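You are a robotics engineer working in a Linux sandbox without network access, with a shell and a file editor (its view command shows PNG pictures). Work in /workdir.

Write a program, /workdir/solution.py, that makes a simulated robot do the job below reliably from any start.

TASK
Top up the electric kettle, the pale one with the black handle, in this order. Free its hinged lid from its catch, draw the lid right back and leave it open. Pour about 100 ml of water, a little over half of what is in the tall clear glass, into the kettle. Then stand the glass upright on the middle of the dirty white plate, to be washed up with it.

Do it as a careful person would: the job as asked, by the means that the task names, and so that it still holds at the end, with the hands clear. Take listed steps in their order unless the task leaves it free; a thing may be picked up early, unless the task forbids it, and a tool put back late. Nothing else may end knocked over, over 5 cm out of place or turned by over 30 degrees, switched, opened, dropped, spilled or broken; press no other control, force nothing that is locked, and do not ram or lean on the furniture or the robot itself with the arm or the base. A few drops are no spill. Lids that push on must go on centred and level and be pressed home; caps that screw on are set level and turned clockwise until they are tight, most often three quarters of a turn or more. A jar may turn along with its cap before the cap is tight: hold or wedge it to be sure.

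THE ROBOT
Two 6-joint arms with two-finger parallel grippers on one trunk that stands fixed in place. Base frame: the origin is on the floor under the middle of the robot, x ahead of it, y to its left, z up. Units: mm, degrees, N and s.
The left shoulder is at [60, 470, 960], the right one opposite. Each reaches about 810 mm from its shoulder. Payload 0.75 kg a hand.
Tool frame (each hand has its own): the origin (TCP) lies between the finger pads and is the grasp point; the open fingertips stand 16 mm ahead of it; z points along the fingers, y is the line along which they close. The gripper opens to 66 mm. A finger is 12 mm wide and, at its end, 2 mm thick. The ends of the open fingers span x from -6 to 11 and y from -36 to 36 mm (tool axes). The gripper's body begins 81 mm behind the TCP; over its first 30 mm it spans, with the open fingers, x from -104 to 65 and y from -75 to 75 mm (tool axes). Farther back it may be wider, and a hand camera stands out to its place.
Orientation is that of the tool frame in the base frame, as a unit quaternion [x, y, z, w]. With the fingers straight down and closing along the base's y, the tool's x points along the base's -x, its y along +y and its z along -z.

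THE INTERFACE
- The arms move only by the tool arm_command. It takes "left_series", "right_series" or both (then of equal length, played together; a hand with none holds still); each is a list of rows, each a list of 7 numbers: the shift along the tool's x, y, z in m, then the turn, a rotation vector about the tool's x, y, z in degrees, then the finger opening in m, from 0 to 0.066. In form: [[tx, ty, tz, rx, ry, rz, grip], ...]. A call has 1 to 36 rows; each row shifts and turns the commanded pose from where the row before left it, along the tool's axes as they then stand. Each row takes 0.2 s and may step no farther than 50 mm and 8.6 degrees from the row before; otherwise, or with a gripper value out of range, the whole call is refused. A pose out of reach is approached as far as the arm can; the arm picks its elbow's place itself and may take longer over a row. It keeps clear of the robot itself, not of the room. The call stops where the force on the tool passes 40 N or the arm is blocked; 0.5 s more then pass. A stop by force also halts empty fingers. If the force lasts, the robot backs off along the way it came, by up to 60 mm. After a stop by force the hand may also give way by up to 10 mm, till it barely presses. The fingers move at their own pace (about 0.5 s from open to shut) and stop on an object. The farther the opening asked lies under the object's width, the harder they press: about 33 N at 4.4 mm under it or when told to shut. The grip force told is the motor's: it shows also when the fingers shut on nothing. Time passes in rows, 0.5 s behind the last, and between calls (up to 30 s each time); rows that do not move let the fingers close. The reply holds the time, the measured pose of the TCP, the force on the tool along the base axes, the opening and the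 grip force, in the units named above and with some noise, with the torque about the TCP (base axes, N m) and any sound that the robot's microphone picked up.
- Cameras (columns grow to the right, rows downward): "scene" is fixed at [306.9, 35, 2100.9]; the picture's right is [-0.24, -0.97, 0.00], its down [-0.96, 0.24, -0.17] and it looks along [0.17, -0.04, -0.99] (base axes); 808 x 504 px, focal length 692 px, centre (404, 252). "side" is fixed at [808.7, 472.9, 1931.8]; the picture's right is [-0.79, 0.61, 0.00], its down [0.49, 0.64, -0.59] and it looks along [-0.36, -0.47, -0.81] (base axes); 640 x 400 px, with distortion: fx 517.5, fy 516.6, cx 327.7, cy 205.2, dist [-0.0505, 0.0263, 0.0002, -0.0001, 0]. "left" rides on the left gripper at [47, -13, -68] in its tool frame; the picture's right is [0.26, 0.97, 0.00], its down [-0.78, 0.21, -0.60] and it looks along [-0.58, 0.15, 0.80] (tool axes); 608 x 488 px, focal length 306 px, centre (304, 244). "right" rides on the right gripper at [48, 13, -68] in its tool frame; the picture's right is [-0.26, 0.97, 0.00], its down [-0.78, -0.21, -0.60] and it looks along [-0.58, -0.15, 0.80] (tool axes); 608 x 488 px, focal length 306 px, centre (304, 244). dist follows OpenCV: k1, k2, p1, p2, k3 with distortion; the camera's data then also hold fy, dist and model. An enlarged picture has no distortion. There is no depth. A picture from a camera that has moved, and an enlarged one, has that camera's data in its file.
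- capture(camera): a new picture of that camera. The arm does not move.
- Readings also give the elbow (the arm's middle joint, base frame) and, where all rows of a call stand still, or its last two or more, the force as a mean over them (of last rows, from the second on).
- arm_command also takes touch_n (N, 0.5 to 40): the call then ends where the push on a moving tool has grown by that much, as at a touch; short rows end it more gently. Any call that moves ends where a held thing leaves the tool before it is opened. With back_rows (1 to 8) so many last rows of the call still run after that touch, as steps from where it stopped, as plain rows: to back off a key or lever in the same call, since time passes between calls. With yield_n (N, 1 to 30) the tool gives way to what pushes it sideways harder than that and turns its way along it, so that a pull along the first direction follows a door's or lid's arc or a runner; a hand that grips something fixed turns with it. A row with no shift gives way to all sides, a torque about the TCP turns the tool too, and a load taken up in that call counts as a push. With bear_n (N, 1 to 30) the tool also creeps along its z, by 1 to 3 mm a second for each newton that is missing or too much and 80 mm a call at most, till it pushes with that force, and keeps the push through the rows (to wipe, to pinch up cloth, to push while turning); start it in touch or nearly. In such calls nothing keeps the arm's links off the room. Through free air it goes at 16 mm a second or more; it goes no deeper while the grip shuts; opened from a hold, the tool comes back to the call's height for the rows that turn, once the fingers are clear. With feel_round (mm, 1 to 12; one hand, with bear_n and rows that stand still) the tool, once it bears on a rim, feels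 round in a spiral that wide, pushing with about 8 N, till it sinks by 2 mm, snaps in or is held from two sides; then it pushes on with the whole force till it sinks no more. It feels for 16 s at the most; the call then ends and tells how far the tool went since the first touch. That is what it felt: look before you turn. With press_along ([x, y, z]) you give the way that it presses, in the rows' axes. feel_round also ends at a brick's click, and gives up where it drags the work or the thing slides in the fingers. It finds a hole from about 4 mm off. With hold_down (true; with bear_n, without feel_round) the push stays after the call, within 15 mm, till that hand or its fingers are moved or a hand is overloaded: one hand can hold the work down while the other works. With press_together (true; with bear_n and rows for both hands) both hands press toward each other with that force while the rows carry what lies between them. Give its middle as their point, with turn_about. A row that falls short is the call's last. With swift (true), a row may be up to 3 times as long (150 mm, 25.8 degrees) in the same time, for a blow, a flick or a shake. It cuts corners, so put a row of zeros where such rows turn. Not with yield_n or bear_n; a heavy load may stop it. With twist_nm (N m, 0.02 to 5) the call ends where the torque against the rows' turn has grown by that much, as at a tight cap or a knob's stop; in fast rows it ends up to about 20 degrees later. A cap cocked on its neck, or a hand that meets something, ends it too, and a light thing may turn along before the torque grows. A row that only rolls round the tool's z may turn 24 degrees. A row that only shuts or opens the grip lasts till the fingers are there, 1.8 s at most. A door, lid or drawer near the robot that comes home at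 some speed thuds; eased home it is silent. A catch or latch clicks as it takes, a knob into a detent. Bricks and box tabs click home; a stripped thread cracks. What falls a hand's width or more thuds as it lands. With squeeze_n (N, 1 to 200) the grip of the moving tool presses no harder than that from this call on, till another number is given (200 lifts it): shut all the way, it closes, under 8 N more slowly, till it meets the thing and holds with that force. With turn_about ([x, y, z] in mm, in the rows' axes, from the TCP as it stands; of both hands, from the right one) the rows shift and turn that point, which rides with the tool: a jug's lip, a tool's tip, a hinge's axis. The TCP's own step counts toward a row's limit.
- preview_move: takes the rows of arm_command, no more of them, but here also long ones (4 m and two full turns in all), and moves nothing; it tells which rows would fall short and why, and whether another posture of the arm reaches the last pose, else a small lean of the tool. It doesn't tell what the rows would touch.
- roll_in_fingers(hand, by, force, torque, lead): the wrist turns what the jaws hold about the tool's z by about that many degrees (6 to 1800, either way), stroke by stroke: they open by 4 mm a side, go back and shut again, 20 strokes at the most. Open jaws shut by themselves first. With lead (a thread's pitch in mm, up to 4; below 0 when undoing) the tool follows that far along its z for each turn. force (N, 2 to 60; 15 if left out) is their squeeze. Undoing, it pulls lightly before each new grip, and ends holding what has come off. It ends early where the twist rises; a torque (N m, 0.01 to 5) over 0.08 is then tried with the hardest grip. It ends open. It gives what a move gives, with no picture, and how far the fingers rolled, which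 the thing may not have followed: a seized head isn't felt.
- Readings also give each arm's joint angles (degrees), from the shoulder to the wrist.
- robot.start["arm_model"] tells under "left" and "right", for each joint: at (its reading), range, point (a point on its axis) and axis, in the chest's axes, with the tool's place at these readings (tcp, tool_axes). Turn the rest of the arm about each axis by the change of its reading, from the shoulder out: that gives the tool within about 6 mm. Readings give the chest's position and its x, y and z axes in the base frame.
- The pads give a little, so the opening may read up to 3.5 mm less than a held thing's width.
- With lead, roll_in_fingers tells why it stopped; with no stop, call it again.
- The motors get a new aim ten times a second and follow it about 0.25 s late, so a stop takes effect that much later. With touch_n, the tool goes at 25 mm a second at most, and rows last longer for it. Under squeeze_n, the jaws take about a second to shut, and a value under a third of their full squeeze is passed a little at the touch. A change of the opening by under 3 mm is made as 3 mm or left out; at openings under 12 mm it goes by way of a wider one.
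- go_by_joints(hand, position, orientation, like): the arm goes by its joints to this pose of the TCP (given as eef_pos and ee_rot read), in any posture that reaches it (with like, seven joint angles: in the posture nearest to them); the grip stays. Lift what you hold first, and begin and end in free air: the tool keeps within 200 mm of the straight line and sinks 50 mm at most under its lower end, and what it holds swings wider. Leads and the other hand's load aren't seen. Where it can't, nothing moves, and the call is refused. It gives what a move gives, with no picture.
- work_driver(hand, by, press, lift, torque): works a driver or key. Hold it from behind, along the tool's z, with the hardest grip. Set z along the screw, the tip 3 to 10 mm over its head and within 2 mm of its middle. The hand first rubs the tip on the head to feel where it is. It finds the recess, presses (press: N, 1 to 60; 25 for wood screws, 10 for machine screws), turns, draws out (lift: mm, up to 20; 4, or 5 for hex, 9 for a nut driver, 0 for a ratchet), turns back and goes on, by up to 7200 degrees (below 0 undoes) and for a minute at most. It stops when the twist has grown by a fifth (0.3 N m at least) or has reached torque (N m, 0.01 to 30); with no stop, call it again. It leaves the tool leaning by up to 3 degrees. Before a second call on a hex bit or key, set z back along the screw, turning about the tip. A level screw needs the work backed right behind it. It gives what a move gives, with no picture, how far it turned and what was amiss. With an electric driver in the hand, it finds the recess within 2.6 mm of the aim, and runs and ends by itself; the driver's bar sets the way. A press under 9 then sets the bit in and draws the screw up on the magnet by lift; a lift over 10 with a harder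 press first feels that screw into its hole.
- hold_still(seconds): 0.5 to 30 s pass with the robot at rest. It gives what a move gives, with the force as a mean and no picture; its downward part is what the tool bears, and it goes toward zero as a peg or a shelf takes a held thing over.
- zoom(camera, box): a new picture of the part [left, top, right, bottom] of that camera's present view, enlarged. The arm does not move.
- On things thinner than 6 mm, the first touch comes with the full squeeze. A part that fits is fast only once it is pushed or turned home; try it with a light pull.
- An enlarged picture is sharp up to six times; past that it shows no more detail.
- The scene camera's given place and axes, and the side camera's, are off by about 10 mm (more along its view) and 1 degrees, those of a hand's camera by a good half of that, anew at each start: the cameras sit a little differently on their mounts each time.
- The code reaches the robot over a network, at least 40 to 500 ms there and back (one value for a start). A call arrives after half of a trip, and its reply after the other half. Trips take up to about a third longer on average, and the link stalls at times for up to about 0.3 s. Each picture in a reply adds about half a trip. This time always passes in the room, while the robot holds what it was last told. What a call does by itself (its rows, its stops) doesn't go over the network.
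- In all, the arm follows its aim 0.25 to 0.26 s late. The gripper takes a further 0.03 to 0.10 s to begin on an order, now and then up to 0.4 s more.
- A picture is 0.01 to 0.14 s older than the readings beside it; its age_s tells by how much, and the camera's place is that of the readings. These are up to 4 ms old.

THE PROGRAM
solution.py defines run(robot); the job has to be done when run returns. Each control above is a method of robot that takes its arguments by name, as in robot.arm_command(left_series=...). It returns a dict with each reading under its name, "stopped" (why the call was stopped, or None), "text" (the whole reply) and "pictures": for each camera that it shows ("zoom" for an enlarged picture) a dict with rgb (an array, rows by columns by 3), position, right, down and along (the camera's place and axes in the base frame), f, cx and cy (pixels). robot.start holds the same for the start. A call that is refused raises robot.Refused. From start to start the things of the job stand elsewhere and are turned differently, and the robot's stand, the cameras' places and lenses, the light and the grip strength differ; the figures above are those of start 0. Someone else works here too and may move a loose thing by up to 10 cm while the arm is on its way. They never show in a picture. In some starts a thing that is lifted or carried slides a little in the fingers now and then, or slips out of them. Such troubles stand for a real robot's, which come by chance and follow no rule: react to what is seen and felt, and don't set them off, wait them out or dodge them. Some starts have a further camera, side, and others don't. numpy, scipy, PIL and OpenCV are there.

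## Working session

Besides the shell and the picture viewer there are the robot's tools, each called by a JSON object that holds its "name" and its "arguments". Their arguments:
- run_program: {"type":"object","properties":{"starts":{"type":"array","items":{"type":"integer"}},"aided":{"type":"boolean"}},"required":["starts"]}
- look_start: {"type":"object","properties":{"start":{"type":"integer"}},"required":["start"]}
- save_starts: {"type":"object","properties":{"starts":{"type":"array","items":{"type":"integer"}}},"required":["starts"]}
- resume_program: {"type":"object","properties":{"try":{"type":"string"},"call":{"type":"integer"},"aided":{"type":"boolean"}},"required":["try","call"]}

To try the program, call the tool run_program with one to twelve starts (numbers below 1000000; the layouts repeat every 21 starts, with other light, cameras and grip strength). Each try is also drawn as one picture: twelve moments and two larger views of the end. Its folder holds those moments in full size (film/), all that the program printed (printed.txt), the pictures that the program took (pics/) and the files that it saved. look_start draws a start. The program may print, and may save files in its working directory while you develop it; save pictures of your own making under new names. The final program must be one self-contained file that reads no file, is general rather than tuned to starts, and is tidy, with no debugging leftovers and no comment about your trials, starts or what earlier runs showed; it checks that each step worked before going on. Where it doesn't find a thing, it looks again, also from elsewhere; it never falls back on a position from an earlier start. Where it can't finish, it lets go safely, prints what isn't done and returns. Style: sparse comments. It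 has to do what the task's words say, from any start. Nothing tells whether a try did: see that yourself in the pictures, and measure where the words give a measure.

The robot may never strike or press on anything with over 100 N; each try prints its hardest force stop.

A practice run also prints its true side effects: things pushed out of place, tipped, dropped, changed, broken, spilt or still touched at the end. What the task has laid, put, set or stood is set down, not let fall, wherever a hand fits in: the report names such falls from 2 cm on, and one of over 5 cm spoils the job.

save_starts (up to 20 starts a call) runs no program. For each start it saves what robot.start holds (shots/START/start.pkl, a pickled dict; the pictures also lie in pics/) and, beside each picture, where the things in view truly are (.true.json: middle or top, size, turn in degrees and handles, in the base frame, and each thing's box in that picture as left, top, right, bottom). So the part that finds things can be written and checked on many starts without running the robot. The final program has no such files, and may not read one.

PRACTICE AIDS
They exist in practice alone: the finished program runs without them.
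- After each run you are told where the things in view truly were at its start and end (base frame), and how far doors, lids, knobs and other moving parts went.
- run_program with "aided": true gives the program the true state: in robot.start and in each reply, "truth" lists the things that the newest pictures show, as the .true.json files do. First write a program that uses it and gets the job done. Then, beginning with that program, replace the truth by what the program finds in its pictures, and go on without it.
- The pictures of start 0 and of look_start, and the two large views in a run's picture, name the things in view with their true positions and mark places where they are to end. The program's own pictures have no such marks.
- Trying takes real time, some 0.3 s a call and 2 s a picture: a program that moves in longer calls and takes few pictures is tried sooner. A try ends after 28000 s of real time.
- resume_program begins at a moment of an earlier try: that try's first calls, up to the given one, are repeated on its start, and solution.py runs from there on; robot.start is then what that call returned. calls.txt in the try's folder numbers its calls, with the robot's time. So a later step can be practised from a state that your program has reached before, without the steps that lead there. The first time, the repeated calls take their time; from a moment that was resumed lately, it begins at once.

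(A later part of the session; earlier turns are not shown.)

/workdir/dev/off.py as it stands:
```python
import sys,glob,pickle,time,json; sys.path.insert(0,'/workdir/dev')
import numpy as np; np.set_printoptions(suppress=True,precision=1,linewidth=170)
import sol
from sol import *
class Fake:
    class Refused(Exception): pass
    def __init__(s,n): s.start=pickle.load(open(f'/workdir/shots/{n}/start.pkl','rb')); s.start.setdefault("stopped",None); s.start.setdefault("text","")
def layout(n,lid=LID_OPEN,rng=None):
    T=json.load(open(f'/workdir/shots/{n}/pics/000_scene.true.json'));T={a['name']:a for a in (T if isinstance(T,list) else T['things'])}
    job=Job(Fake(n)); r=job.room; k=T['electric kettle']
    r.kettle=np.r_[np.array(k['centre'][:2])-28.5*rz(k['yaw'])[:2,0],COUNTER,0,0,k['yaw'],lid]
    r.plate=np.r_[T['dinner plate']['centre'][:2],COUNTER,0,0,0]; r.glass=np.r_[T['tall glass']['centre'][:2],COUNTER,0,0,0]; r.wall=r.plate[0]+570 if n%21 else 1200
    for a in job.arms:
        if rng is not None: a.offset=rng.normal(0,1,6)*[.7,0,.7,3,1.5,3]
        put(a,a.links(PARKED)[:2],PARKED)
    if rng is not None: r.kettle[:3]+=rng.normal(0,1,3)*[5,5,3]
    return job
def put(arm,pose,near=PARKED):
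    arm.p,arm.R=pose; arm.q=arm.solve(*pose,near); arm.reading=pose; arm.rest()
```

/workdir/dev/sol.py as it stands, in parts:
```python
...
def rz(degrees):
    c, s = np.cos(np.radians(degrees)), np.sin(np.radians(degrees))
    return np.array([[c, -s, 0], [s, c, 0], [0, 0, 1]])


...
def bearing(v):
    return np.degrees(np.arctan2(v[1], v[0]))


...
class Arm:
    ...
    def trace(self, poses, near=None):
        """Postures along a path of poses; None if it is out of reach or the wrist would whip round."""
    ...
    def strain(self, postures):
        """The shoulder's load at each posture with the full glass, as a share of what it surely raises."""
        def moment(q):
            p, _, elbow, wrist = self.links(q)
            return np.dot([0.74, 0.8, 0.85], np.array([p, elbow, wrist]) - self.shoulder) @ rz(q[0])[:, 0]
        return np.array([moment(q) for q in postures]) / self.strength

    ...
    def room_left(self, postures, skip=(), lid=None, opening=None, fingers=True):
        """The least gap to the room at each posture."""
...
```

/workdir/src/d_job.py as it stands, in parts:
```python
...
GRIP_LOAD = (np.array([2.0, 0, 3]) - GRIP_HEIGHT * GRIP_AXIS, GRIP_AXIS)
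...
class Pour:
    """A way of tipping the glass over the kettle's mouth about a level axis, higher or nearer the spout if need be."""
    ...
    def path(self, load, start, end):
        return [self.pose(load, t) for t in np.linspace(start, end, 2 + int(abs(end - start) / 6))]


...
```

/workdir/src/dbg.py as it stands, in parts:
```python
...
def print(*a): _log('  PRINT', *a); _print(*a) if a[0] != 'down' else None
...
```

```bash
cd /workdir/dev; cat > mc4.py <<'E'
from off import *
from scipy.optimize import differential_evolution
class P2(Pour):
    def pose(self,load,tilt):
        p,R=Pour.pose(self,load,tilt); return p-rz(self.toward)[:,0]*self.back*min(1,tilt/50),R
for n in map(int,sys.argv[1:]):
    job=layout(n); kettle=job.room.kettle; kettle[:3]+=[5,0,3]; kettle[6]=85; print(n,kettle)
    arm=job.left; load=arm.load=GRIP_LOAD; straight=bearing(kettle[:3]-arm.shoulder)
    def f(x,side,show=False):
        pour=P2(arm,straight+x[0],straight+x[0]+side*(90-x[1]),x[2],x[3]); pour.back=x[4]
        P=pour.path(load,0,84); qs=arm.trace(P)
        if qs is None: return 100
        lip=-x[3]*rz(kettle[5])[:,0]-(14+x[4])*rz(pour.toward)[:,0]
        g=arm.room_left(qs,('glass',),opening=61); st=arm.strain(qs).max()
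        if show: print(side,x,'lip',np.linalg.norm(lip).round(),'st %.3f'%st,'q3',qs[:,2].min().round(),'q5',np.abs(qs[:,4]).min().round(),'\n   g',g.round(),'\n   noload',arm.room_left(qs,('glass','load'),opening=61).round())
        return -g.min()+max(0,st-1.005)*2000+max(0,np.linalg.norm(lip)-33)*3+max(0,9-np.abs(qs[:,4]).min())*3+max(0,45-qs[:,2].min())
    for side in (1,-1):
        r=differential_evolution(f,[(-80,80),(-30,70),(0,30),(0,30),(-10,20)],args=(side,),maxiter=22,popsize=12,seed=1,polish=False); f(r.x,side,True)
E
export OMP_NUM_THREADS=1; python3 mc4.py 14 6 > o1.txt & python3 mc4.py 13 10 > o2.txt; wait; cat o1.txt o2.txt
```

```text
14 [569.9 279.1 913.    0.    0.  168.   85. ]
1 [47.7 42.3 29.7  7.3 18.2] lip 33.0 st 0.964 q3 46.0 q5 62.0 
   g [55. 63. 65. 61. 55. 49. 43. 38. 34. 30. 24. 20. 20. 20. 20. 20.] 
   noload [62. 63. 65. 66. 66. 63. 58. 53. 48. 42. 35. 28. 26. 23. 21. 21.]
-1 [-27.3  40.5  29.3   7.5  18.2] lip 33.0 st 0.777 q3 67.0 q5 53.0 
   g [21. 25. 31. 39. 49. 47. 41. 36. 32. 28. 22. 19. 19. 19. 19. 19.] 
   noload [21. 25. 31. 39. 49. 60. 55. 50. 45. 39. 33. 26. 23. 21. 20. 19.]
6 [573.9 190.1 913.    0.    0.  102.   85. ]
1 [16.8 47.9 29.9  1.1 16.3] lip 31.0 st 0.821 q3 45.0 q5 43.0 
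   g [56. 64. 66. 67. 67. 66. 64. 59. 53. 47. 42. 36. 32. 30. 29. 27.] 
   noload [64. 66. 67. 68. 68. 68. 68. 67. 67. 66. 58. 47. 37. 31. 29. 27.]
-1 [-20.2  19.7  28.    6.    9.9] lip 20.0 st 0.893 q3 76.0 q5 25.0 
   g [19. 22. 25. 20. 13.  8.  1. -4. -6. -5. -6. -5. -1. -6. -5. -4.] 
   noload [19. 22. 25. 28. 30. 33. 30. 27. 24. 16. 10.  3.  1. -1. -2. -4.]
13 [562.6 201.8 913.    0.    0.  159.   85. ]
1 [42.9 39.8 29.5  6.4 19.1] lip 33.0 st 0.978 q3 45.0 q5 60.0 
   g [55. 63. 64. 60. 54. 48. 42. 37. 33. 28. 22. 19. 19. 19. 19. 19.] 
   noload [61. 63. 64. 66. 64. 60. 56. 51. 46. 40. 34. 27. 25. 22. 20. 19.]
-1 [-41.3  45.2  29.6   7.   17.7] lip 33.0 st 0.935 q3 45.0 q5 69.0 
   g [56. 64. 66. 67. 63. 57. 51. 45. 40. 37. 31. 26. 24. 24. 24. 24.] 
   noload [63. 65. 66. 67. 67. 68. 67. 62. 56. 50. 43. 36. 32. 28. 25. 24.]
10 [ 371.5  104.   913.     0.     0.  -178.    85. ]
1 [56.2 29.  29.2 11.9 14.7] lip 26.0 st 0.969 q3 49.0 q5 51.0 
   g [48. 46. 40. 34. 28. 23. 18. 14.  7.  5.  4.  3.  3.  5.  3.  4.] 
   noload [48. 46. 44. 41. 38. 34. 31. 27. 23. 18. 13.  7.  6.  5.  5.  5.]
-1 [-50.8  66.1  29.8  17.3   5.3] lip 33.0 st 0.778 q3 45.0 q5 87.0 
   g [67. 74. 74. 73. 71. 69. 67. 64. 62. 60. 58. 57. 56. 55. 54. 50.] 
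   noload [80. 80. 80. 80. 79. 78. 76. 74. 72. 70. 69. 68. 68. 60. 55. 50.]
```

```bash
cd /workdir; wc -l src/*.py; cat src/a_base.py
```

```text
  107 src/a_base.py
  418 src/b_see.py
  418 src/c_arm.py
  188 src/d_job.py
  112 src/dbg.py
  468 src/e_run.py
 1711 total
"""Top up the kettle: open its lid, pour in 100 ml from the glass, stand the glass on the plate.

Units are mm and degrees. A thing's pose is a row: place of its foot (3), rotation vector (3)
and, for the kettle, the angle of its lid. A tool pose is (TCP, axes).
"""
import contextlib
import functools
import itertools

import cv2
import numpy as np
from scipy import ndimage as ndi
from scipy.optimize import least_squares
from scipy.spatial.transform import Rotation as Rot

COUNTER = 910.0
SIDE_WALL = 640.0
WIDE = 66.0
POUR_ML = 100.0
UP = np.array([0.0, 0.0, 1.0])
RNG = np.random.default_rng(0)


class Trouble(Exception):
    """A step did not work."""


def unit(v):
    return v / np.maximum(np.linalg.norm(v, axis=-1, keepdims=True), 1e-9)


def xyz(x, y, z):
    return np.stack(np.broadcast_arrays(x, y, z), -1).astype(float)


def spin(degrees):
    return Rot.from_rotvec(np.array(degrees, float), degrees=True).as_matrix()


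def turn_of(R):
    return Rot.from_matrix(R).as_rotvec(degrees=True)


def rz(degrees):
    c, s = np.cos(np.radians(degrees)), np.sin(np.radians(degrees))
    return np.array([[c, -s, 0], [s, c, 0], [0, 0, 1]])


def ry(degrees):
    c, s = np.cos(np.radians(degrees)), np.sin(np.radians(degrees))
    return np.array([[c, 0, s], [0, 1, 0], [-s, 0, c]])


def aim(yaw, pitch, roll=0.0):
    """Tool axes with the fingers toward yaw and pitched down; unrolled, the camera is underneath."""
    return rz(yaw) @ ry(90 + pitch) @ rz(roll)


def bearing(v):
    return np.degrees(np.arctan2(v[1], v[0]))


def apart(a, b):
    return float(np.hypot(a[0] - b[0], a[1] - b[1]))


# ---------------------------------------------------------------- shapes of the things

# Kettle: x toward the handle, z up from the foot.
RIM = 196.0
LID_OPEN = 82.0
HINGE = np.array([58.5, 0, 199])
KNOB = np.array([-15.5, 0, 222.2])
HANDLE = xyz([64, 85, 100, 121, 123, 125, 101, 80], 0, [178, 178, 178, 164, 110, 65, 46, 40])
GLASS_TOP, GLASS_FLOOR, GLASS_WALL = 150.0, 13.0, 2.3
GRIP_HEIGHT, GRIP_PITCH = 68.0, 14.0
PLATE_FLOOR = 6.0


def kettle_radius(z):
    return 79 - 0.1145 * (z - 20)


def glass_radius(z):
    return 30 + 0.01 * z


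def water_ml(level=GLASS_TOP, tilt=0.0):
    """What the glass holds up to a level, or at most at a tilt."""
    z = np.linspace(GLASS_FLOOR, level, 200)
    r = glass_radius(z) - GLASS_WALL
    c = ((r[-1] - (GLASS_TOP - z) / np.tan(np.radians(max(tilt, 1e-3)))) / r).clip(-1, 1) if tilt else -1
    return float(np.mean(r ** 2 * (np.arccos(c) - c * np.sqrt(1 - c * c))) * (level - GLASS_FLOOR) / 1000)


def tilt_keeping(ml):
    tilts = np.arange(90, 20, -0.5)
    return float(np.interp(ml, [water_ml(tilt=t) for t in tilts], tilts))


def swing(points, angle):
    """Points (1 or M, ..., 3) of the shut lid, with the lid opened by each of M angles."""
    a = np.radians(angle).reshape((-1,) + (1,) * (points.ndim - 2))
    u, v, w = np.moveaxis(points - HINGE, -1, 0)
    return HINGE + xyz(u * np.cos(a) + w * np.sin(a), v, w * np.cos(a) - u * np.sin(a))
```

```bash
cd /workdir; cat src/d_job.py
```

```text
# ---------------------------------------------------------------- ways to open the lid

def placed(kettle, path):
    """Tool poses for rows (point of the kettle, tool axes there, point of the tool, lid angle)."""
    F = rz(kettle[5])
    return [(kettle[:3] + F @ (at - R @ point), F @ R) for at, R, point, _ in path]


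def knob_path(yaw, pitch, slip):
    """Way in, swing and way out when the knob is pinched; it may pivot between the pads by slip."""
    pad = np.array([3.0, 0, 6])
    arc = [(swing(KNOB[None, None], [a])[0, 0], ry(a) @ aim(yaw, pitch) @ ry(slip * a / LID_OPEN), pad, a)
           for a in np.linspace(0, LID_OPEN + 5, 14)]
    (first, R0, _, _), (last, R1, _, _) = arc[0], arc[-1]
    return ([(first - R0[:, 2] * back + UP * up, R0, pad, 0) for back, up in ((70, 22), (35, 8), (15, 1))], arc,
            [(last - R1[:, 2] * back, R1, pad, LID_OPEN) for back in (15, 35, 60)])


def hook_path(yaw, pitch, roll):
    """Way in, swing and way out when the lower finger lifts the lid's edge from the spout."""
    tip = np.array([3.5, -np.sign(roll) * WIDE / 2, 16])
    R0 = aim(yaw, pitch, roll)
    way_in = [(xyz(-33, 0, 182) - back * aim(yaw, pitch - 11)[:, 2] + UP * up, R0, tip, 0)
              for back, up in ((70, 32), (38, 6), (19, 0))]
    arc = [(HINGE + ry(a) @ xyz(-r, 0, -under), aim(yaw, np.interp(a, [0, 8, 60], [pitch, pitch, 14]), roll), tip, a)
           for a, r, under in ((0, 91.5, 17), (5, 88, 14), (10, 84, 13), (18, 80, 11), (26, 78, 6), (35, 76, 3),
                               (45, 76, 3), (55, 76, 3), (65, 76, 3), (75, 76, 3), (LID_OPEN + 3, 76, 3))]
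    last, R1 = arc[-1][:2]
    return way_in, arc, [(last - R1[:, 2] * back, R1, tip, LID_OPEN) for back in (15, 35, 60)]


def lid_plans(arms, kettle):
    """Ways to open the lid, best first: (cost, arm, whether it pinches, path)."""
    plans = []
    for arm in arms:
        straight = bearing(kettle[:3] - arm.shoulder) - kettle[5]
        ways = [(abs(slip) / 12 + abs(swerve) / 40 + abs(pitch - 35) / 20, True, (straight + swerve, pitch, slip))
                for swerve in range(-72, 73, 8) for pitch in (25, 35, 45, 55) for slip in (0, -20, 20, -40, 40, 60)]
        ways += [(4 + abs(yaw) / 10 + abs(pitch - 50) / 8, False, (yaw, pitch, roll))
                 for yaw in range(-24, 25, 8) for pitch in (44, 50) for roll in (-90, 90)]
        for cost, pinch, numbers in sorted(ways, key=lambda way: way[0]):
            if len(plans) > 5 and cost > sorted(plan[0] for plan in plans)[5]:
                break
            parts = (knob_path if pinch else hook_path)(*numbers)
            path = sum(parts, [])
            qs = arm.trace(placed(kettle, path))
            if qs is None:
                continue
            lids = np.array([row[3] for row in path])
            gap = arm.room_left(qs, lid=lids, fingers=False).min()
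            touch = min(arm.room_left(qs, lid=lids, opening=o).min() for o in (24, 50)) if pinch else 0
            if gap > 6 and touch > -0.5:
                whip = np.abs(np.diff(qs[:, 3])).max()
                cost += arm.stretch(qs) + max(0, 20 - gap) / 5 + max(0, whip - 14) / 4
                plans.append((cost, arm, pinch, parts))
    return sorted(plans, key=lambda plan: plan[0])


# ---------------------------------------------------------------- ways with the glass

GRIP_AXIS = aim(0, GRIP_PITCH).T @ UP
GRIP_LOAD = (np.array([2.0, 0, 3]) - GRIP_HEIGHT * GRIP_AXIS, GRIP_AXIS)


def holding(arm, load, foot, swerve, back=0.0):
    """The tool pose that has the glass upright on a foot, or that far short of it."""
    p = foot
    for _ in range(3):
        R = arm.upright(p, load[1], swerve)[1]
        p = foot - R @ load[0] - back * unit(np.cross(R[:, 1], UP)) * np.sign(np.cross(R[:, 1], UP) @ R[:, 2])
    return arm.upright(p, load[1], swerve)


def stances(arm, foot, load=GRIP_LOAD):
    """Ways to stand the hand round a glass at a foot, best first: (cost, swerve)."""
    ways = []
    for swerve in (0, 18, -18, 30, -30):
        poses = [holding(arm, load, foot + UP * up, swerve, back) for back, up in ((115, 20), (85, 8), (60, 0), (30, 0), (0, 0))]
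        qs = arm.trace(poses + [holding(arm, load, foot + UP * up, swerve) for up in (30, 60)])
        if qs is not None and np.abs(qs[:, 3]).max() < 150 and qs[:, 2].min() > 47:
            gap = arm.room_left(qs, ('glass', 'load', 'counter', 'plate'), opening=WIDE).min()
            if gap > 12:
                ways.append((abs(swerve) / 10 + arm.stretch(qs) + max(0, 35 - gap) / 6, swerve))
    return sorted(ways)


def lifting_place(arm, foot, swerve):
    """Where the glass can be lifted: too far out it is first slid nearer. None where nothing is free for that."""
    slides = sorted(itertools.product(range(0, 150, 10), (0, 20, -20, 40, -40, 55, -55, 70, -70)))
    for length, askew in slides:
        way = np.linspace(foot, foot + length * rz(bearing(arm.shoulder - foot) + askew)[:, 0], 5)
        if arm.strain([arm.usual(*holding(arm, GRIP_LOAD, way[-1], swerve))])[0] > 1:
            continue
        qs = arm.trace([holding(arm, GRIP_LOAD, place, swerve) for place in way])
        if qs is not None and (not length or way[-1, 0] > arm.room.front()):
            for_hand = arm.room_left(qs, ('glass', 'load', 'counter', 'plate')).min()
            for_glass = arm.room.glass_gap(way)
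            if for_hand > 12 and for_glass.min() > min(22, for_glass[0] - 1):
                return way[-1]
    return None


def grasp_plan(arm, foot):
    """How to pick up a glass at a foot: (cost, swerve, lifting place), or None."""
    for cost, swerve in stances(arm, foot):
        place = lifting_place(arm, foot, swerve)
        if place is not None:
            return cost + apart(place, foot) / 30, swerve, place
    return None


class Pour:
    """A way of tipping the glass over the kettle's mouth about a level axis, higher or nearer the spout if need be."""

    def __init__(self, arm, heading, toward, higher, aside):
        self.arm, self.heading, self.toward, self.higher, self.aside = arm, heading, toward, higher, aside

    def pose(self, load, tilt):
        kettle, (foot, axis), d = self.arm.room.kettle, load, rz(self.toward)[:, 0]
        marks = [0, 15, 30, 50, 62, 75]
        lip = kettle[:3] - self.aside * rz(kettle[5])[:, 0] - d * np.interp(tilt, marks, [125, 102, 76, 40, 22, 14])
        lip[2] += RIM + self.higher + np.interp(tilt, marks, [50, 56, 58, 54, 48, 36])
        tip = spin(np.cross(UP, d) * tilt)
        R = tip @ aim(self.heading, np.degrees(np.arcsin(-axis[2])), bearing([-axis[0], axis[1]]))
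        return lip - tip @ (GLASS_TOP * UP + 30 * d) - R @ foot, R

    def path(self, load, start, end):
        return [self.pose(load, t) for t in np.linspace(start, end, 2 + int(abs(end - start) / 6))]


def pour_plans(arm, load):
    """Ways for an arm to pour, best first: (cost, pour)."""
    straight, plans, before = bearing(arm.room.kettle[:3] - arm.shoulder), [], arm.load
    ways = [(abs(swerve) / 60 + abs(skew) / 40 + higher / 12 + (aside - 6) / 8,
             Pour(arm, straight + swerve, straight + swerve + side * (90 - skew), higher, aside))
            for swerve in range(-72, 73, 12) for side in (1, -1) for skew in (-15, 0, 15, 30, 42)
            for higher in (0, 14, 28) for aside in (6, 15, 24)]
    arm.load = load
    for cost, pour in sorted(ways, key=lambda way: way[0]):
        if len(plans) > 5 and cost > sorted(plan[0] for plan in plans)[5]:
            break
        qs = arm.trace(pour.path(load, 0, 86))
        if qs is None or np.abs(qs[:, 4]).min() < 9 or arm.strain(qs).max() > 1.005:
            continue
        gap = arm.room_left(qs, ('glass',), opening=61).min()
        if gap > 7:
            whip = np.abs(np.diff(qs[:, 3])).max()
            plans.append((cost + arm.stretch(qs) + max(0, 21 - gap) / 2.5 + max(0, whip - 12) / 4, pour))
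    arm.load = before
    return sorted(plans, key=lambda plan: plan[0])


def carry_path(arm, goal):
    """Poses that take the held glass, upright, to a tool pose."""
    def state(p, R):
        return np.r_[p, (bearing(R[:, 2]) - bearing(p - arm.shoulder) + 180) % 360 - 180]

    def drawn_back(s, height, back, swerve):
        return np.r_[s[:2] - back * unit(s[:2] - arm.shoulder[:2]), max(s[2], height), s[3] * swerve]

    def states(way):
        marks = [start] + way + [end]
        return np.concatenate([np.linspace(a, b, 2 + int(np.abs((b - a) * [1, 1, 1, 7]).max() / 14))[:-1]
                               for a, b in zip(marks, marks[1:])] + [[end]])

    start, end, roll = state(*arm.goal), state(*goal), arm.usual(*goal)[3]
    ways = [[]]
    for height, back, swerve in itertools.product((0, 1090, 1150, 1230, 1330), (0, 70, 140, 210, 280), (1, 0)):
        a, b = (drawn_back(s, height, back, swerve) for s in (start, end))
        up, down = (drawn_back(s, height, back / 4, 1) for s in (start, end))
        ways += [[a], [b], [a, b], [up, a, b], [a, b, down], [up, a, b, down]]
    ways += [[np.r_[(s[:3] + arm.shoulder) / 2 + RNG.normal([0, 0, 120], 90), RNG.choice([0, s[3]])] for s in (start, end)]
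             for _ in range(200)]
    for wanted, whip in ((30, 18), (14, 32)):
        for way in sorted(map(states, ways), key=len):
            poses = [arm.upright(s[:3], arm.load[1], s[3]) for s in way]
            qs = arm.trace(poses, arm.q)
            if qs is None or abs(qs[-1, 3] - roll) > 60 or np.abs(np.diff(qs[:, 3])).max() > whip:
                continue
            if ((np.diff(qs[:, 1]) < -0.1) & (arm.strain(qs[:-1]) > 1.01)).any():
                continue
            gaps = arm.room_left(qs)
            need = np.min([gaps[i] - 2 + 0.15 * np.linalg.norm(way[:, :3] - way[i, :3], axis=1) for i in (0, -1)], 0)
            if (gaps > np.minimum(need, wanted)).all():
                return poses
    raise Trouble(f'the {arm.name} arm has no free way with the glass')
```

```bash
cd /workdir; cat src/c_arm.py
```

```text
# ---------------------------------------------------------------- room to move

def cylinder_gap(p, radius, top):
    side, above = np.hypot(p[..., 0], p[..., 1]) - radius, p[..., 2] - top
    return np.hypot(side.clip(0), above.clip(0)) + np.maximum(side, above).clip(None, 0)


def rod_gap(p, a, b, radius):
    t = (((p - a) @ (b - a)) / ((b - a) @ (b - a))).clip(0, 1)
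    return np.linalg.norm(p - a - t[..., None] * (b - a), axis=-1) - radius


def lid_gap(p, angle):
    p = swing(p, -np.asarray(angle, float))
    r = np.hypot(p[..., 0], p[..., 1])
    out = np.maximum(r - 58, -43 - p[..., 0])
    off = np.maximum(p[..., 2] - 209 + 7 * (r.clip(0, 58) / 58) ** 2, RIM - p[..., 2])
    return np.hypot(out.clip(0), off.clip(0)) + np.maximum(out, off).clip(None, 0)


class Room:
    """What is known of the things, and how far points are from them."""

    def __init__(self):
        self.kettle = self.glass = self.plate = self.wall = None
        self.held = False

    def in_kettle(self, points):
        return (points - self.kettle[:3]) @ rz(self.kettle[5])

    def kettle_gap(self, points, lid=None):
        p = self.in_kettle(points)
        lid = [self.kettle[6]] if lid is None else lid
        switch = rz(-62)[:, 0]
        rods = [(HANDLE[0], HANDLE[2], 12), (HANDLE[2], HANDLE[3], 12), (HANDLE[3], HANDLE[5], 12),
                (HANDLE[5], HANDLE[7], 16), (xyz(-52, 0, 165), xyz(-64, 0, 184), 15),
                (80 * switch + 22 * UP, 108 * switch + 22 * UP, 17)]
        gaps = [cylinder_gap(p, kettle_radius(p[..., 2].clip(0, RIM)), RIM), lid_gap(p, lid)]
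        return np.min(gaps + [rod_gap(p, *rod) for rod in rods], 0)

    def in_sight(self, eye, target):
        if self.kettle is None or apart(target, self.kettle) < 60:
            return True
        return self.kettle_gap(np.linspace(eye, target, 20)[None]).min() > 22

    def front(self):
        """The least x at which the glass stands safely on the counter."""
        return self.wall - 675

    def glass_gap(self, feet):
        return self.gap((feet + 20 * UP)[None], ('glass', 'counter'))[0] - 32

    def gap(self, points, skip=(), lid=None):
        """Distance of points (M, N, 3) from all that must not be touched."""
        x, y, z = np.moveaxis(points, -1, 0)
        gaps = [SIDE_WALL - y]
        if 'counter' not in skip:
            gaps.append(z - COUNTER)
        if self.wall:
            gaps += [np.maximum(self.wall - 300 - x, z - 1150), np.maximum(self.wall - 370 - x, 1390 - z)]
        if self.kettle is None:
            gaps.append(np.maximum(230 - x, z - COUNTER - 235))
        else:
            gaps.append(self.kettle_gap(points, lid))
            if lid is None:
                knob = swing(KNOB[None, None], [self.kettle[6]])
                gaps.append(np.linalg.norm(self.in_kettle(points) - knob, axis=-1) - 13)
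        if self.plate is not None and 'plate' not in skip:
            gaps.append(cylinder_gap(points - self.plate[:3], 135, 25))
        if not self.held and 'glass' not in skip:
            if self.glass is None:
                gaps.append(np.maximum(250 - x, z - COUNTER - GLASS_TOP))
            else:
                gaps.append(cylinder_gap(points - self.glass[:3], 32, GLASS_TOP))
        return np.min(gaps, 0)


# ---------------------------------------------------------------- arms

UPPER_ARM, FOREARM, HAND, KINK = 305.9, 300.0, 200.0, 11.3
JOINT_MIN = np.array([-120, -95, 34, -165, -98, -168])
JOINT_MAX = np.array([120, 66, 168, 165, 119, 168])
PARKED = np.array([0, -44, 112, 0, 45, 0.0])
FACING_WALL = np.array([PARKED, [-5, -46, 120, 82, 36, 21], [-5, -46, 120, -82, 36, -21], [0, -30, 74, 0, 88, 0]])
HAND_BALLS = np.array(
    [(x, y, -87, 17) for x in (-12, 6) for y in range(-60, 61, 24)]
    + [(48, 8, -76, 21), (48, -8, -76, 21), (38, 0, -102, 22), (-85, 0, -113, 35), (-50, 0, -118, 20)]
    + [(0, 0, z, 42) for z in (-125, -150, -175, -200)], float)
FINGER = [(x, y, z) for z, xs, ys in ((16, (-1.6, 8.6), (0, 2)), (6, (-5, 11), (1, 6)), (-6, (-9, 14), (2, 11)),
                                      (-22, (-15, 18), (4, 18)), (-40, (-21, 23), (5, 25)), (-58, (-27, 27), (5, 28)))
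          for x in xs for y in ys]
FINGER_COVER = [(-4, -1.5, 18), (11, -1.5, 18), (11, 4, 18), (-4, 4, 18), (-27, 5, -50), (-27, 33, -50),
                (21, 2, -25), (19, 23, -25), (22, 5, -45), (22, 33, -45)]


class Arm:
    def __init__(self, robot, name, room):
        self.robot, self.name, self.room = robot, name, room
        self.side = 1 if name == 'left' else -1
        self.shoulder = np.array([60, 470 * self.side, 960.0])
        self.signs = np.array([-self.side, 1, 1, -self.side, 1, -self.side])
        self.mount = nominal_mount(self.side)
        self.offset = np.zeros(6)   # the joints' true angles less their readings
        self.load = None            # the held glass's foot and axis in the tool frame
        self.grip = WIDE
        self.strength = 1077.0
        self.calibrated, self.lost = False, True
        self.lead = np.zeros(3)     # how far the big joints are sent on against their friction
        self.note(robot.start)
        self.rest()

    def note(self, reply):
        read = np.delete(reply[self.name + '_joint angles'], 2) * self.signs
        self.reading = np.array(reply[self.name + '_eef_pos']), Rot.from_quat(reply[self.name + '_ee_rot']).as_matrix()
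        self.q = read + self.offset
        p, self.R = self.links(self.q)[:2]
        self.p = p + self.reading[0] - self.links(read)[0]
        self.opening = reply[self.name + '_opening']
        if reply['stopped'] or 'out of reach' in reply['text']:
            self.rest()
            self.lost = True
            raise Trouble(f"the {self.name} arm did not get there: {reply['stopped'] or 'out of reach'}")
        if self.load is not None and self.opening < 48:
            self.room.glass = np.r_[self.p[:2], COUNTER, 0, 0, 0]
            self.load, self.room.held = None, False
            raise Trouble('the glass has left the fingers')

    def rest(self):
        self.goal, self.sent, self.posture = (self.p, self.R), self.reading, self.q

    def links(self, q):
        R = rz(q[0])
        elbow = self.shoulder + R @ ry(q[1] + KINK)[:, 2] * UPPER_ARM
        R = R @ ry(q[1] + q[2])
        wrist = elbow + R[:, 2] * FOREARM
        R = R @ rz(q[3]) @ ry(q[4]) @ rz(q[5])
        return wrist + R[:, 2] * HAND, R, elbow, wrist

    def solve(self, p, R, near):
        """The posture for a pose that is nearest to a given one, within the arm's limits or not."""
        w = p - R[:, 2] * HAND - self.shoulder
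        bend = np.arccos(((w @ w - UPPER_ARM ** 2 - FOREARM ** 2) / (2 * UPPER_ARM * FOREARM)).clip(-1, 1))
        lean = np.arctan2(np.hypot(w[0], w[1]), w[2])
        lean -= np.arctan2(FOREARM * np.sin(bend), UPPER_ARM + FOREARM * np.cos(bend))
        lean, bend = np.degrees([lean, bend])
        M = (rz(bearing(w)) @ ry(lean + bend)).T @ R
        q4 = bearing(M[:, 2]) if np.hypot(M[0, 2], M[1, 2]) > 0.01 else near[3]
        q4 = near[3] + (q4 - near[3] + 90) % 180 - 90
        M = rz(q4).T @ M
        return np.array([bearing(w), lean - KINK, bend + KINK, q4, bearing(M[[2, 0], 2]), bearing(M[1, [1, 0]])])

    def allowed(self, q):
        """Within the joints' ranges, with the wrist well ahead of the shoulder's axis."""
        ahead = np.sin(np.radians([q[1] + KINK, q[1] + q[2]])) @ [UPPER_ARM, FOREARM]
        return ahead > 60 and (q - self.offset > JOINT_MIN).all() and (q - self.offset < JOINT_MAX).all()

    def joints(self, p, R, near):
        q = self.solve(p, R, near)
        return q if self.allowed(q) else None

    def usual(self, p, R):
        """The posture for a pose with the wrist bent the way that leads to all others without a flip."""
        q = self.solve(p, R, PARKED)
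        return self.solve(p, R, q - [0, 0, 0, 180 * np.sign(q[3]), 0, 0]) if q[4] < 0 and abs(q[3]) > 5 else q

    def trace(self, poses, near=None):
        """Postures along a path of poses; None if it is out of reach or the wrist would whip round."""
        out, near = [], self.usual(*poses[0]) if near is None else near
        for p, R in poses:
            q = self.joints(p, R, near)
            if q is None or (out and np.abs(q - near).max() > 32):
                return None
            out.append(q)
            near = q
        return np.array(out)

    def stretch(self, postures):
        """A cost for working near the end of the reach."""
        return ((62 - postures[:, 2].min()).clip(0) / 10) ** 2

    def strain(self, postures):
        """The shoulder's load at each posture with the full glass, as a share of what it surely raises."""
        def moment(q):
            p, _, elbow, wrist = self.links(q)
            return np.dot([0.74, 0.8, 0.85], np.array([p, elbow, wrist]) - self.shoulder) @ rz(q[0])[:, 0]
        return np.array([moment(q) for q in postures]) / self.strength

    def tilt(self):
        return float(np.degrees(np.arccos((self.R @ self.load[1])[2].clip(-1, 1))))

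    def holds_well(self):
        foot, axis = self.load
        return -foot @ axis < 92 and axis @ GRIP_AXIS > np.cos(np.radians(12))

    def glass_points(self):
        foot, axis = self.load
        t = np.linspace(0, 2 * np.pi, 10, endpoint=False)[:, None]
        side = unit(np.cross(axis, UP))
        hoop = 32 * (side * np.cos(t) + np.cross(axis, side) * np.sin(t))
        return np.concatenate([foot + h * axis + hoop for h in np.linspace(0, GLASS_TOP, 9)])

    def room_left(self, postures, skip=(), lid=None, opening=None, fingers=True):
        """The least gap to the room at each posture."""
        p, R, elbow, wrist = (np.array(a) for a in zip(*map(self.links, postures)))
        balls = HAND_BALLS
        if fingers:
            tips = np.concatenate(finger_points(FINGER, self.opening if opening is None else opening))
            balls = np.r_[balls, np.c_[tips, np.ones(len(tips))]]
        if self.load is not None and 'load' not in skip:
            skin = self.glass_points()
            balls = np.r_[balls, np.c_[skin, np.ones(len(skin))]]
        hand = p[:, None] + balls[:, :3] @ R.transpose(0, 2, 1)
        forearm = elbow[:, None] + (wrist - elbow)[:, None] * np.linspace(0, 0.85, 6)[:, None]
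        behind_elbow = np.array([[self.shoulder + rz(q[0]) @ ry(q[1])[:, 2] * 300] for q in postures])
        radii = np.r_[balls[:, 3], np.full(6, 44), 32]
        to_room = self.room.gap(np.concatenate([hand, forearm, behind_elbow], 1), skip, lid) - radii
        to_base = cylinder_gap(hand - self.shoulder, 85, 70) - balls[:, 3]
        return np.minimum(to_room.min(1), to_base.min(1))

    def give(self, q):
        """By how much weight and friction hold the three big joints off their aims."""
        reach, laden = apart(self.links(q)[3], self.shoulder) / 1000, self.load is not None
        return (np.array([0, 0.1 - 3.9 * reach - 0.55 * laden, -0.28 - 0.37 * laden]),
                np.array([0.12, 0.42 + 1.45 * reach, 0.43]))

    def order(self, q):
        """The pose to ask for so that the arm comes to a posture."""
        weight, friction = self.give(q)
        turn, self.posture = (q - self.posture)[:3], q
        want = (self.lead + 12 * turn).clip(np.minimum(self.lead, -friction), np.maximum(self.lead, friction))
        self.lead = want + (want.clip(-friction, friction) - want) * (np.abs(turn) / 6).clip(0, 1)
        return self.links(q - self.offset + np.pad(weight + self.lead, (0, 3)))[:2]

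    def send(self, poses, **options):
        rows, self.posture = [], self.solve(*self.goal, self.q)
        for self.goal in poses:
            (p0, R0), self.sent = self.sent, self.order(self.solve(*self.goal, self.posture))
            shift, turn = self.sent[0] - p0, turn_of(R0.T @ self.sent[1])
            n = 1 + int(max(np.linalg.norm(shift) / 48, np.linalg.norm(turn) / 8.4))
            rows += [np.r_[shift @ R0 @ spin(turn * i / n) / n / 1000, turn / n, self.grip / 1000].tolist() for i in range(n)]
        for i in range(0, len(rows), 36):
            self.note(self.robot.arm_command(**{self.name + '_series': rows[i:i + 36]}, **options))

    def follow(self, poses, mm=20.0, degrees=5.0):
        """Move through poses, easing in and out, by about mm and degrees a row at most."""
        poses = [self.goal] + list(poses)
        legs = [(a, b[0] - a[0], turn_of(a[1].T @ b[1])) for a, b in zip(poses, poses[1:])]
        size = np.array([max(np.linalg.norm(d) / mm, np.linalg.norm(r) / degrees, 1e-6) for _, d, r in legs])
        pace = np.ones(int(np.ceil(size.sum())) + 2)
        pace[[0, -1]] = 0.35
        ends, rows = np.cumsum(size), []
        for s in np.cumsum(pace) / pace.sum() * ends[-1]:
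            i = min(np.searchsorted(ends, s), len(legs) - 1)
            (p, R), d, r = legs[i]
            part = 1 - (ends[i] - s) / size[i]
            rows.append((p + d * part, R @ spin(r * part)))
        self.send(rows)

    def settle(self, within=3.0):
        """In free air, make up for what is left of the joints' give."""
        for _ in range(4):
            off = np.linalg.norm(self.goal[0] - self.p)
            if off > 25:
                raise Trouble(f'the {self.name} hand is not where it was sent')
            if off < within:
                return
            miss = (self.solve(self.goal[0], self.R, self.q) - self.solve(self.p, self.R, self.q))[:3]
            miss *= np.abs(miss) > [0.08, 0.2, 0.2]
            friction = self.give(self.q)[1]
            back = (miss != 0) & (self.lead * np.sign(miss) < 0.3 * friction)
            self.lead = np.where(back, 0.5 * friction * np.sign(miss), self.lead + 0.6 * miss)
            self.send([self.goal])

    def set_grip(self, opening, **options):
        self.grip = opening
        self.send([self.goal] * 3, **options)

    def wait(self, seconds):
        self.send([self.goal] * round(seconds / 0.2))

    def regain(self):
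        """At the start and after a stop the motors' aim is unknown: set it anew, a little higher."""
        for lift in (12, 6, 20):
            self.rest()
            goal = self.p + lift * UP, self.R
            q = self.solve(*goal, self.q)
            p, R = self.order(q)
            with contextlib.suppress(self.robot.Refused):
                reply = self.robot.go_by_joints(hand=self.name, position=p.tolist(), orientation=Rot.from_matrix(R).as_quat().tolist(),
                                                like=np.insert((q - self.offset) * self.signs, 2, 0).tolist())
                self.goal, self.sent, self.lost = goal, (p, R), False
                return self.note(reply)
        self.rest()

    def back_off(self):
        """Open the fingers and, where they are close to something, draw them straight back."""
        self.set_grip(WIDE, squeeze_n=200)
        (p, R), gap = self.goal, self.room_left([self.q])[0]
        for back in (75, 50, 25) if gap < 25 else ():
            qs = self.trace([(p - R[:, 2] * t, R) for t in np.linspace(0, back, 4)], self.q)
            if qs is not None and self.room_left(qs[-1:])[0] > gap:
                return self.follow([(p - R[:, 2] * back, R)], 10)

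    def route(self, goal):
        """Postures to pass on a free way to a goal."""
        start = self.q
        ends = self.room_left([start, goal])

        def free(marks):
            if not all(map(self.allowed, marks[1:-1])):
                return False
            qs = np.concatenate([np.linspace(a, b, 2 + int(np.abs(b - a).max() / 3)) for a, b in zip(marks, marks[1:])])
            tcp = np.array([self.links(q)[0] for q in qs])
            need = np.min([end - 3 + 0.2 * np.linalg.norm(tcp - at, axis=1) for end, at in zip(ends, tcp[[0, -1]])], 0)
            return (self.room_left(qs) > np.minimum(need, 35)).all()

        def drawn_back(q, lift, scatter=0):
            q = q - lift * np.array([0, 1, -0.3, 0, 0, 0]) + RNG.normal(0, scatter, 6)
            return np.r_[q[:4], max(q[4], min(start[4], goal[4], 20)), q[5]]

        ways = [[]] + [way for lift in (10, 20, 35) for way in (
            [drawn_back(start, lift)], [drawn_back(goal, lift)], [drawn_back(start, lift), drawn_back(goal, lift)])]
        ways += [[PARKED]] + [[drawn_back(q, 15, 14) for q in (start, goal)] for _ in range(300)]
        for way in ways:
            if free([start] + way + [goal]):
                return way + [goal]
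        raise Trouble(f'the {self.name} arm has no free way')

    def travel(self, goal, way=None):
        """Take the empty hand to a posture, turning all joints evenly from each mark to the next."""
        for attempt in range(4):
            start = self.solve(*self.goal, self.q)
            if np.abs(goal - start).max() < 1.5:
                return
            marks, poses, way = [start] + (way or self.route(goal)), [], None
            for a, b in zip(marks, marks[1:]):
                rows = 2 + int(max(np.abs(b - a).max() / 5, np.linalg.norm(self.links(b)[0] - self.links(a)[0]) / 25))
                t = np.linspace(0, 1, rows + 1)[1:, None]
                poses += [self.links(q)[:2] for q in a + (b - a) * t * t * (3 - 2 * t)]
            self.send(poses)
        raise Trouble(f'the {self.name} wrist has turned over')

    def look(self, at_load=False):
        """A picture from the hand, with the camera's true place and axes, and what blocks its view marked."""
        self.send([self.goal])
        view = View(self.robot.capture(camera=self.name)['pictures'][self.name])
        view.eye, view.axes = self.p + self.R @ self.mount[0], self.R @ self.mount[1]
        for finger in finger_points(FINGER_COVER, self.opening):
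            view.hide(self.p + finger @ self.R.T)
        if self.load is not None and not at_load:
            view.hide(self.p + self.glass_points() @ self.R.T)
        return view

    def facing_wall(self, postures):
        for yaw in (0, -10, -20):
            for q in postures:
                self.travel(np.r_[(q[0] + yaw) * self.side, q[1:]])
                yield

    def find_mount(self):
        """Find how the camera sits on the hand, from the dark fingers before the bright wall."""
        self.travel(PARKED)
        self.set_grip(30)
        views = [(self.look(), self.opening)]
        self.set_grip(WIDE)
        for _ in self.facing_wall([PARKED]):
            views.append((self.look(), self.opening))
            self.mount, value = fit_mount(views, self.side)
            if value > 0.42:
                break
        if value < 0.3:
            raise Trouble(f'the {self.name} camera does not show the fingers')

    def find_offsets(self):
        """Find by how much the joints' readings err, from the tiles on the wall."""
        def misses(x):
            offset, cant = np.insert(x[:5], 1, 0), spin([*x[5:], 0])
            return np.array([turn_of(R.T @ self.links(read + offset)[1] @ cant) for read, R, _ in seen])

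        seen, x = [], np.zeros(7)
        for _ in self.facing_wall(FACING_WALL):
            tiles = fit_tiles(self.look())
            if tiles is None:
                continue
            seen.append((self.q - self.offset, tiles[0] @ self.R, tiles[1]))
            x = least_squares(lambda x: np.r_[misses(x).ravel() / 0.4, x / [2, 3, 8, 5, 8, 0.8, 0.8]], x, loss='soft_l1').x
            change = np.insert(x[:5], 1, 0) - self.offset
            self.offset, self.q = self.offset + change, self.q + change
            self.goal = self.links(self.posture + change)[:2]
            good = np.linalg.norm(misses(x), axis=1) < 1
            if good.sum() == len(FACING_WALL):
                break
        if len(seen) < 3 or good.sum() < 3:
            raise Trouble(f'the {self.name} camera does not show the tiles')
        self.mount = tuple(spin([*x[5:], 0]) @ part for part in self.mount)
        self.room.wall = np.median([row[2] for row in seen])

    def calibrate(self):
        if self.lost:
            self.regain()
        if not self.calibrated:
            self.find_mount()
            self.find_offsets()
            self.calibrated = True

    def upright(self, p, axis, swerve=0.0):
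        """The pose at p that sets an axis of the tool upright, the fingers swerving from straight out."""
        return p, aim(bearing(p - self.shoulder) + swerve, np.degrees(np.arcsin(-axis[2])), bearing([-axis[0], axis[1]]))

    def viewpoints(self, target, distance, dip):
        """Free postures, best first, whose camera has a clear view down at a target, below the fingertips."""
        for farther, steeper, swerve in itertools.product((1, 0.8, 1.25, 1.6, 0.65), (0, 12, -10), (0, -20, 20, -40, 40)):
            R = aim(bearing(target - self.shoulder) + swerve, dip + steeper + 16)
            eye = target - aim(bearing(target - self.shoulder) + swerve, dip + steeper)[:, 2] * distance * farther
            q = self.joints(eye - R @ (self.mount[0] * [1, 0, 1]), R, PARKED)
            if q is not None and q[2] > 45 and self.room_left([q])[0] > 28 and self.room.in_sight(eye, target):
                yield q
```

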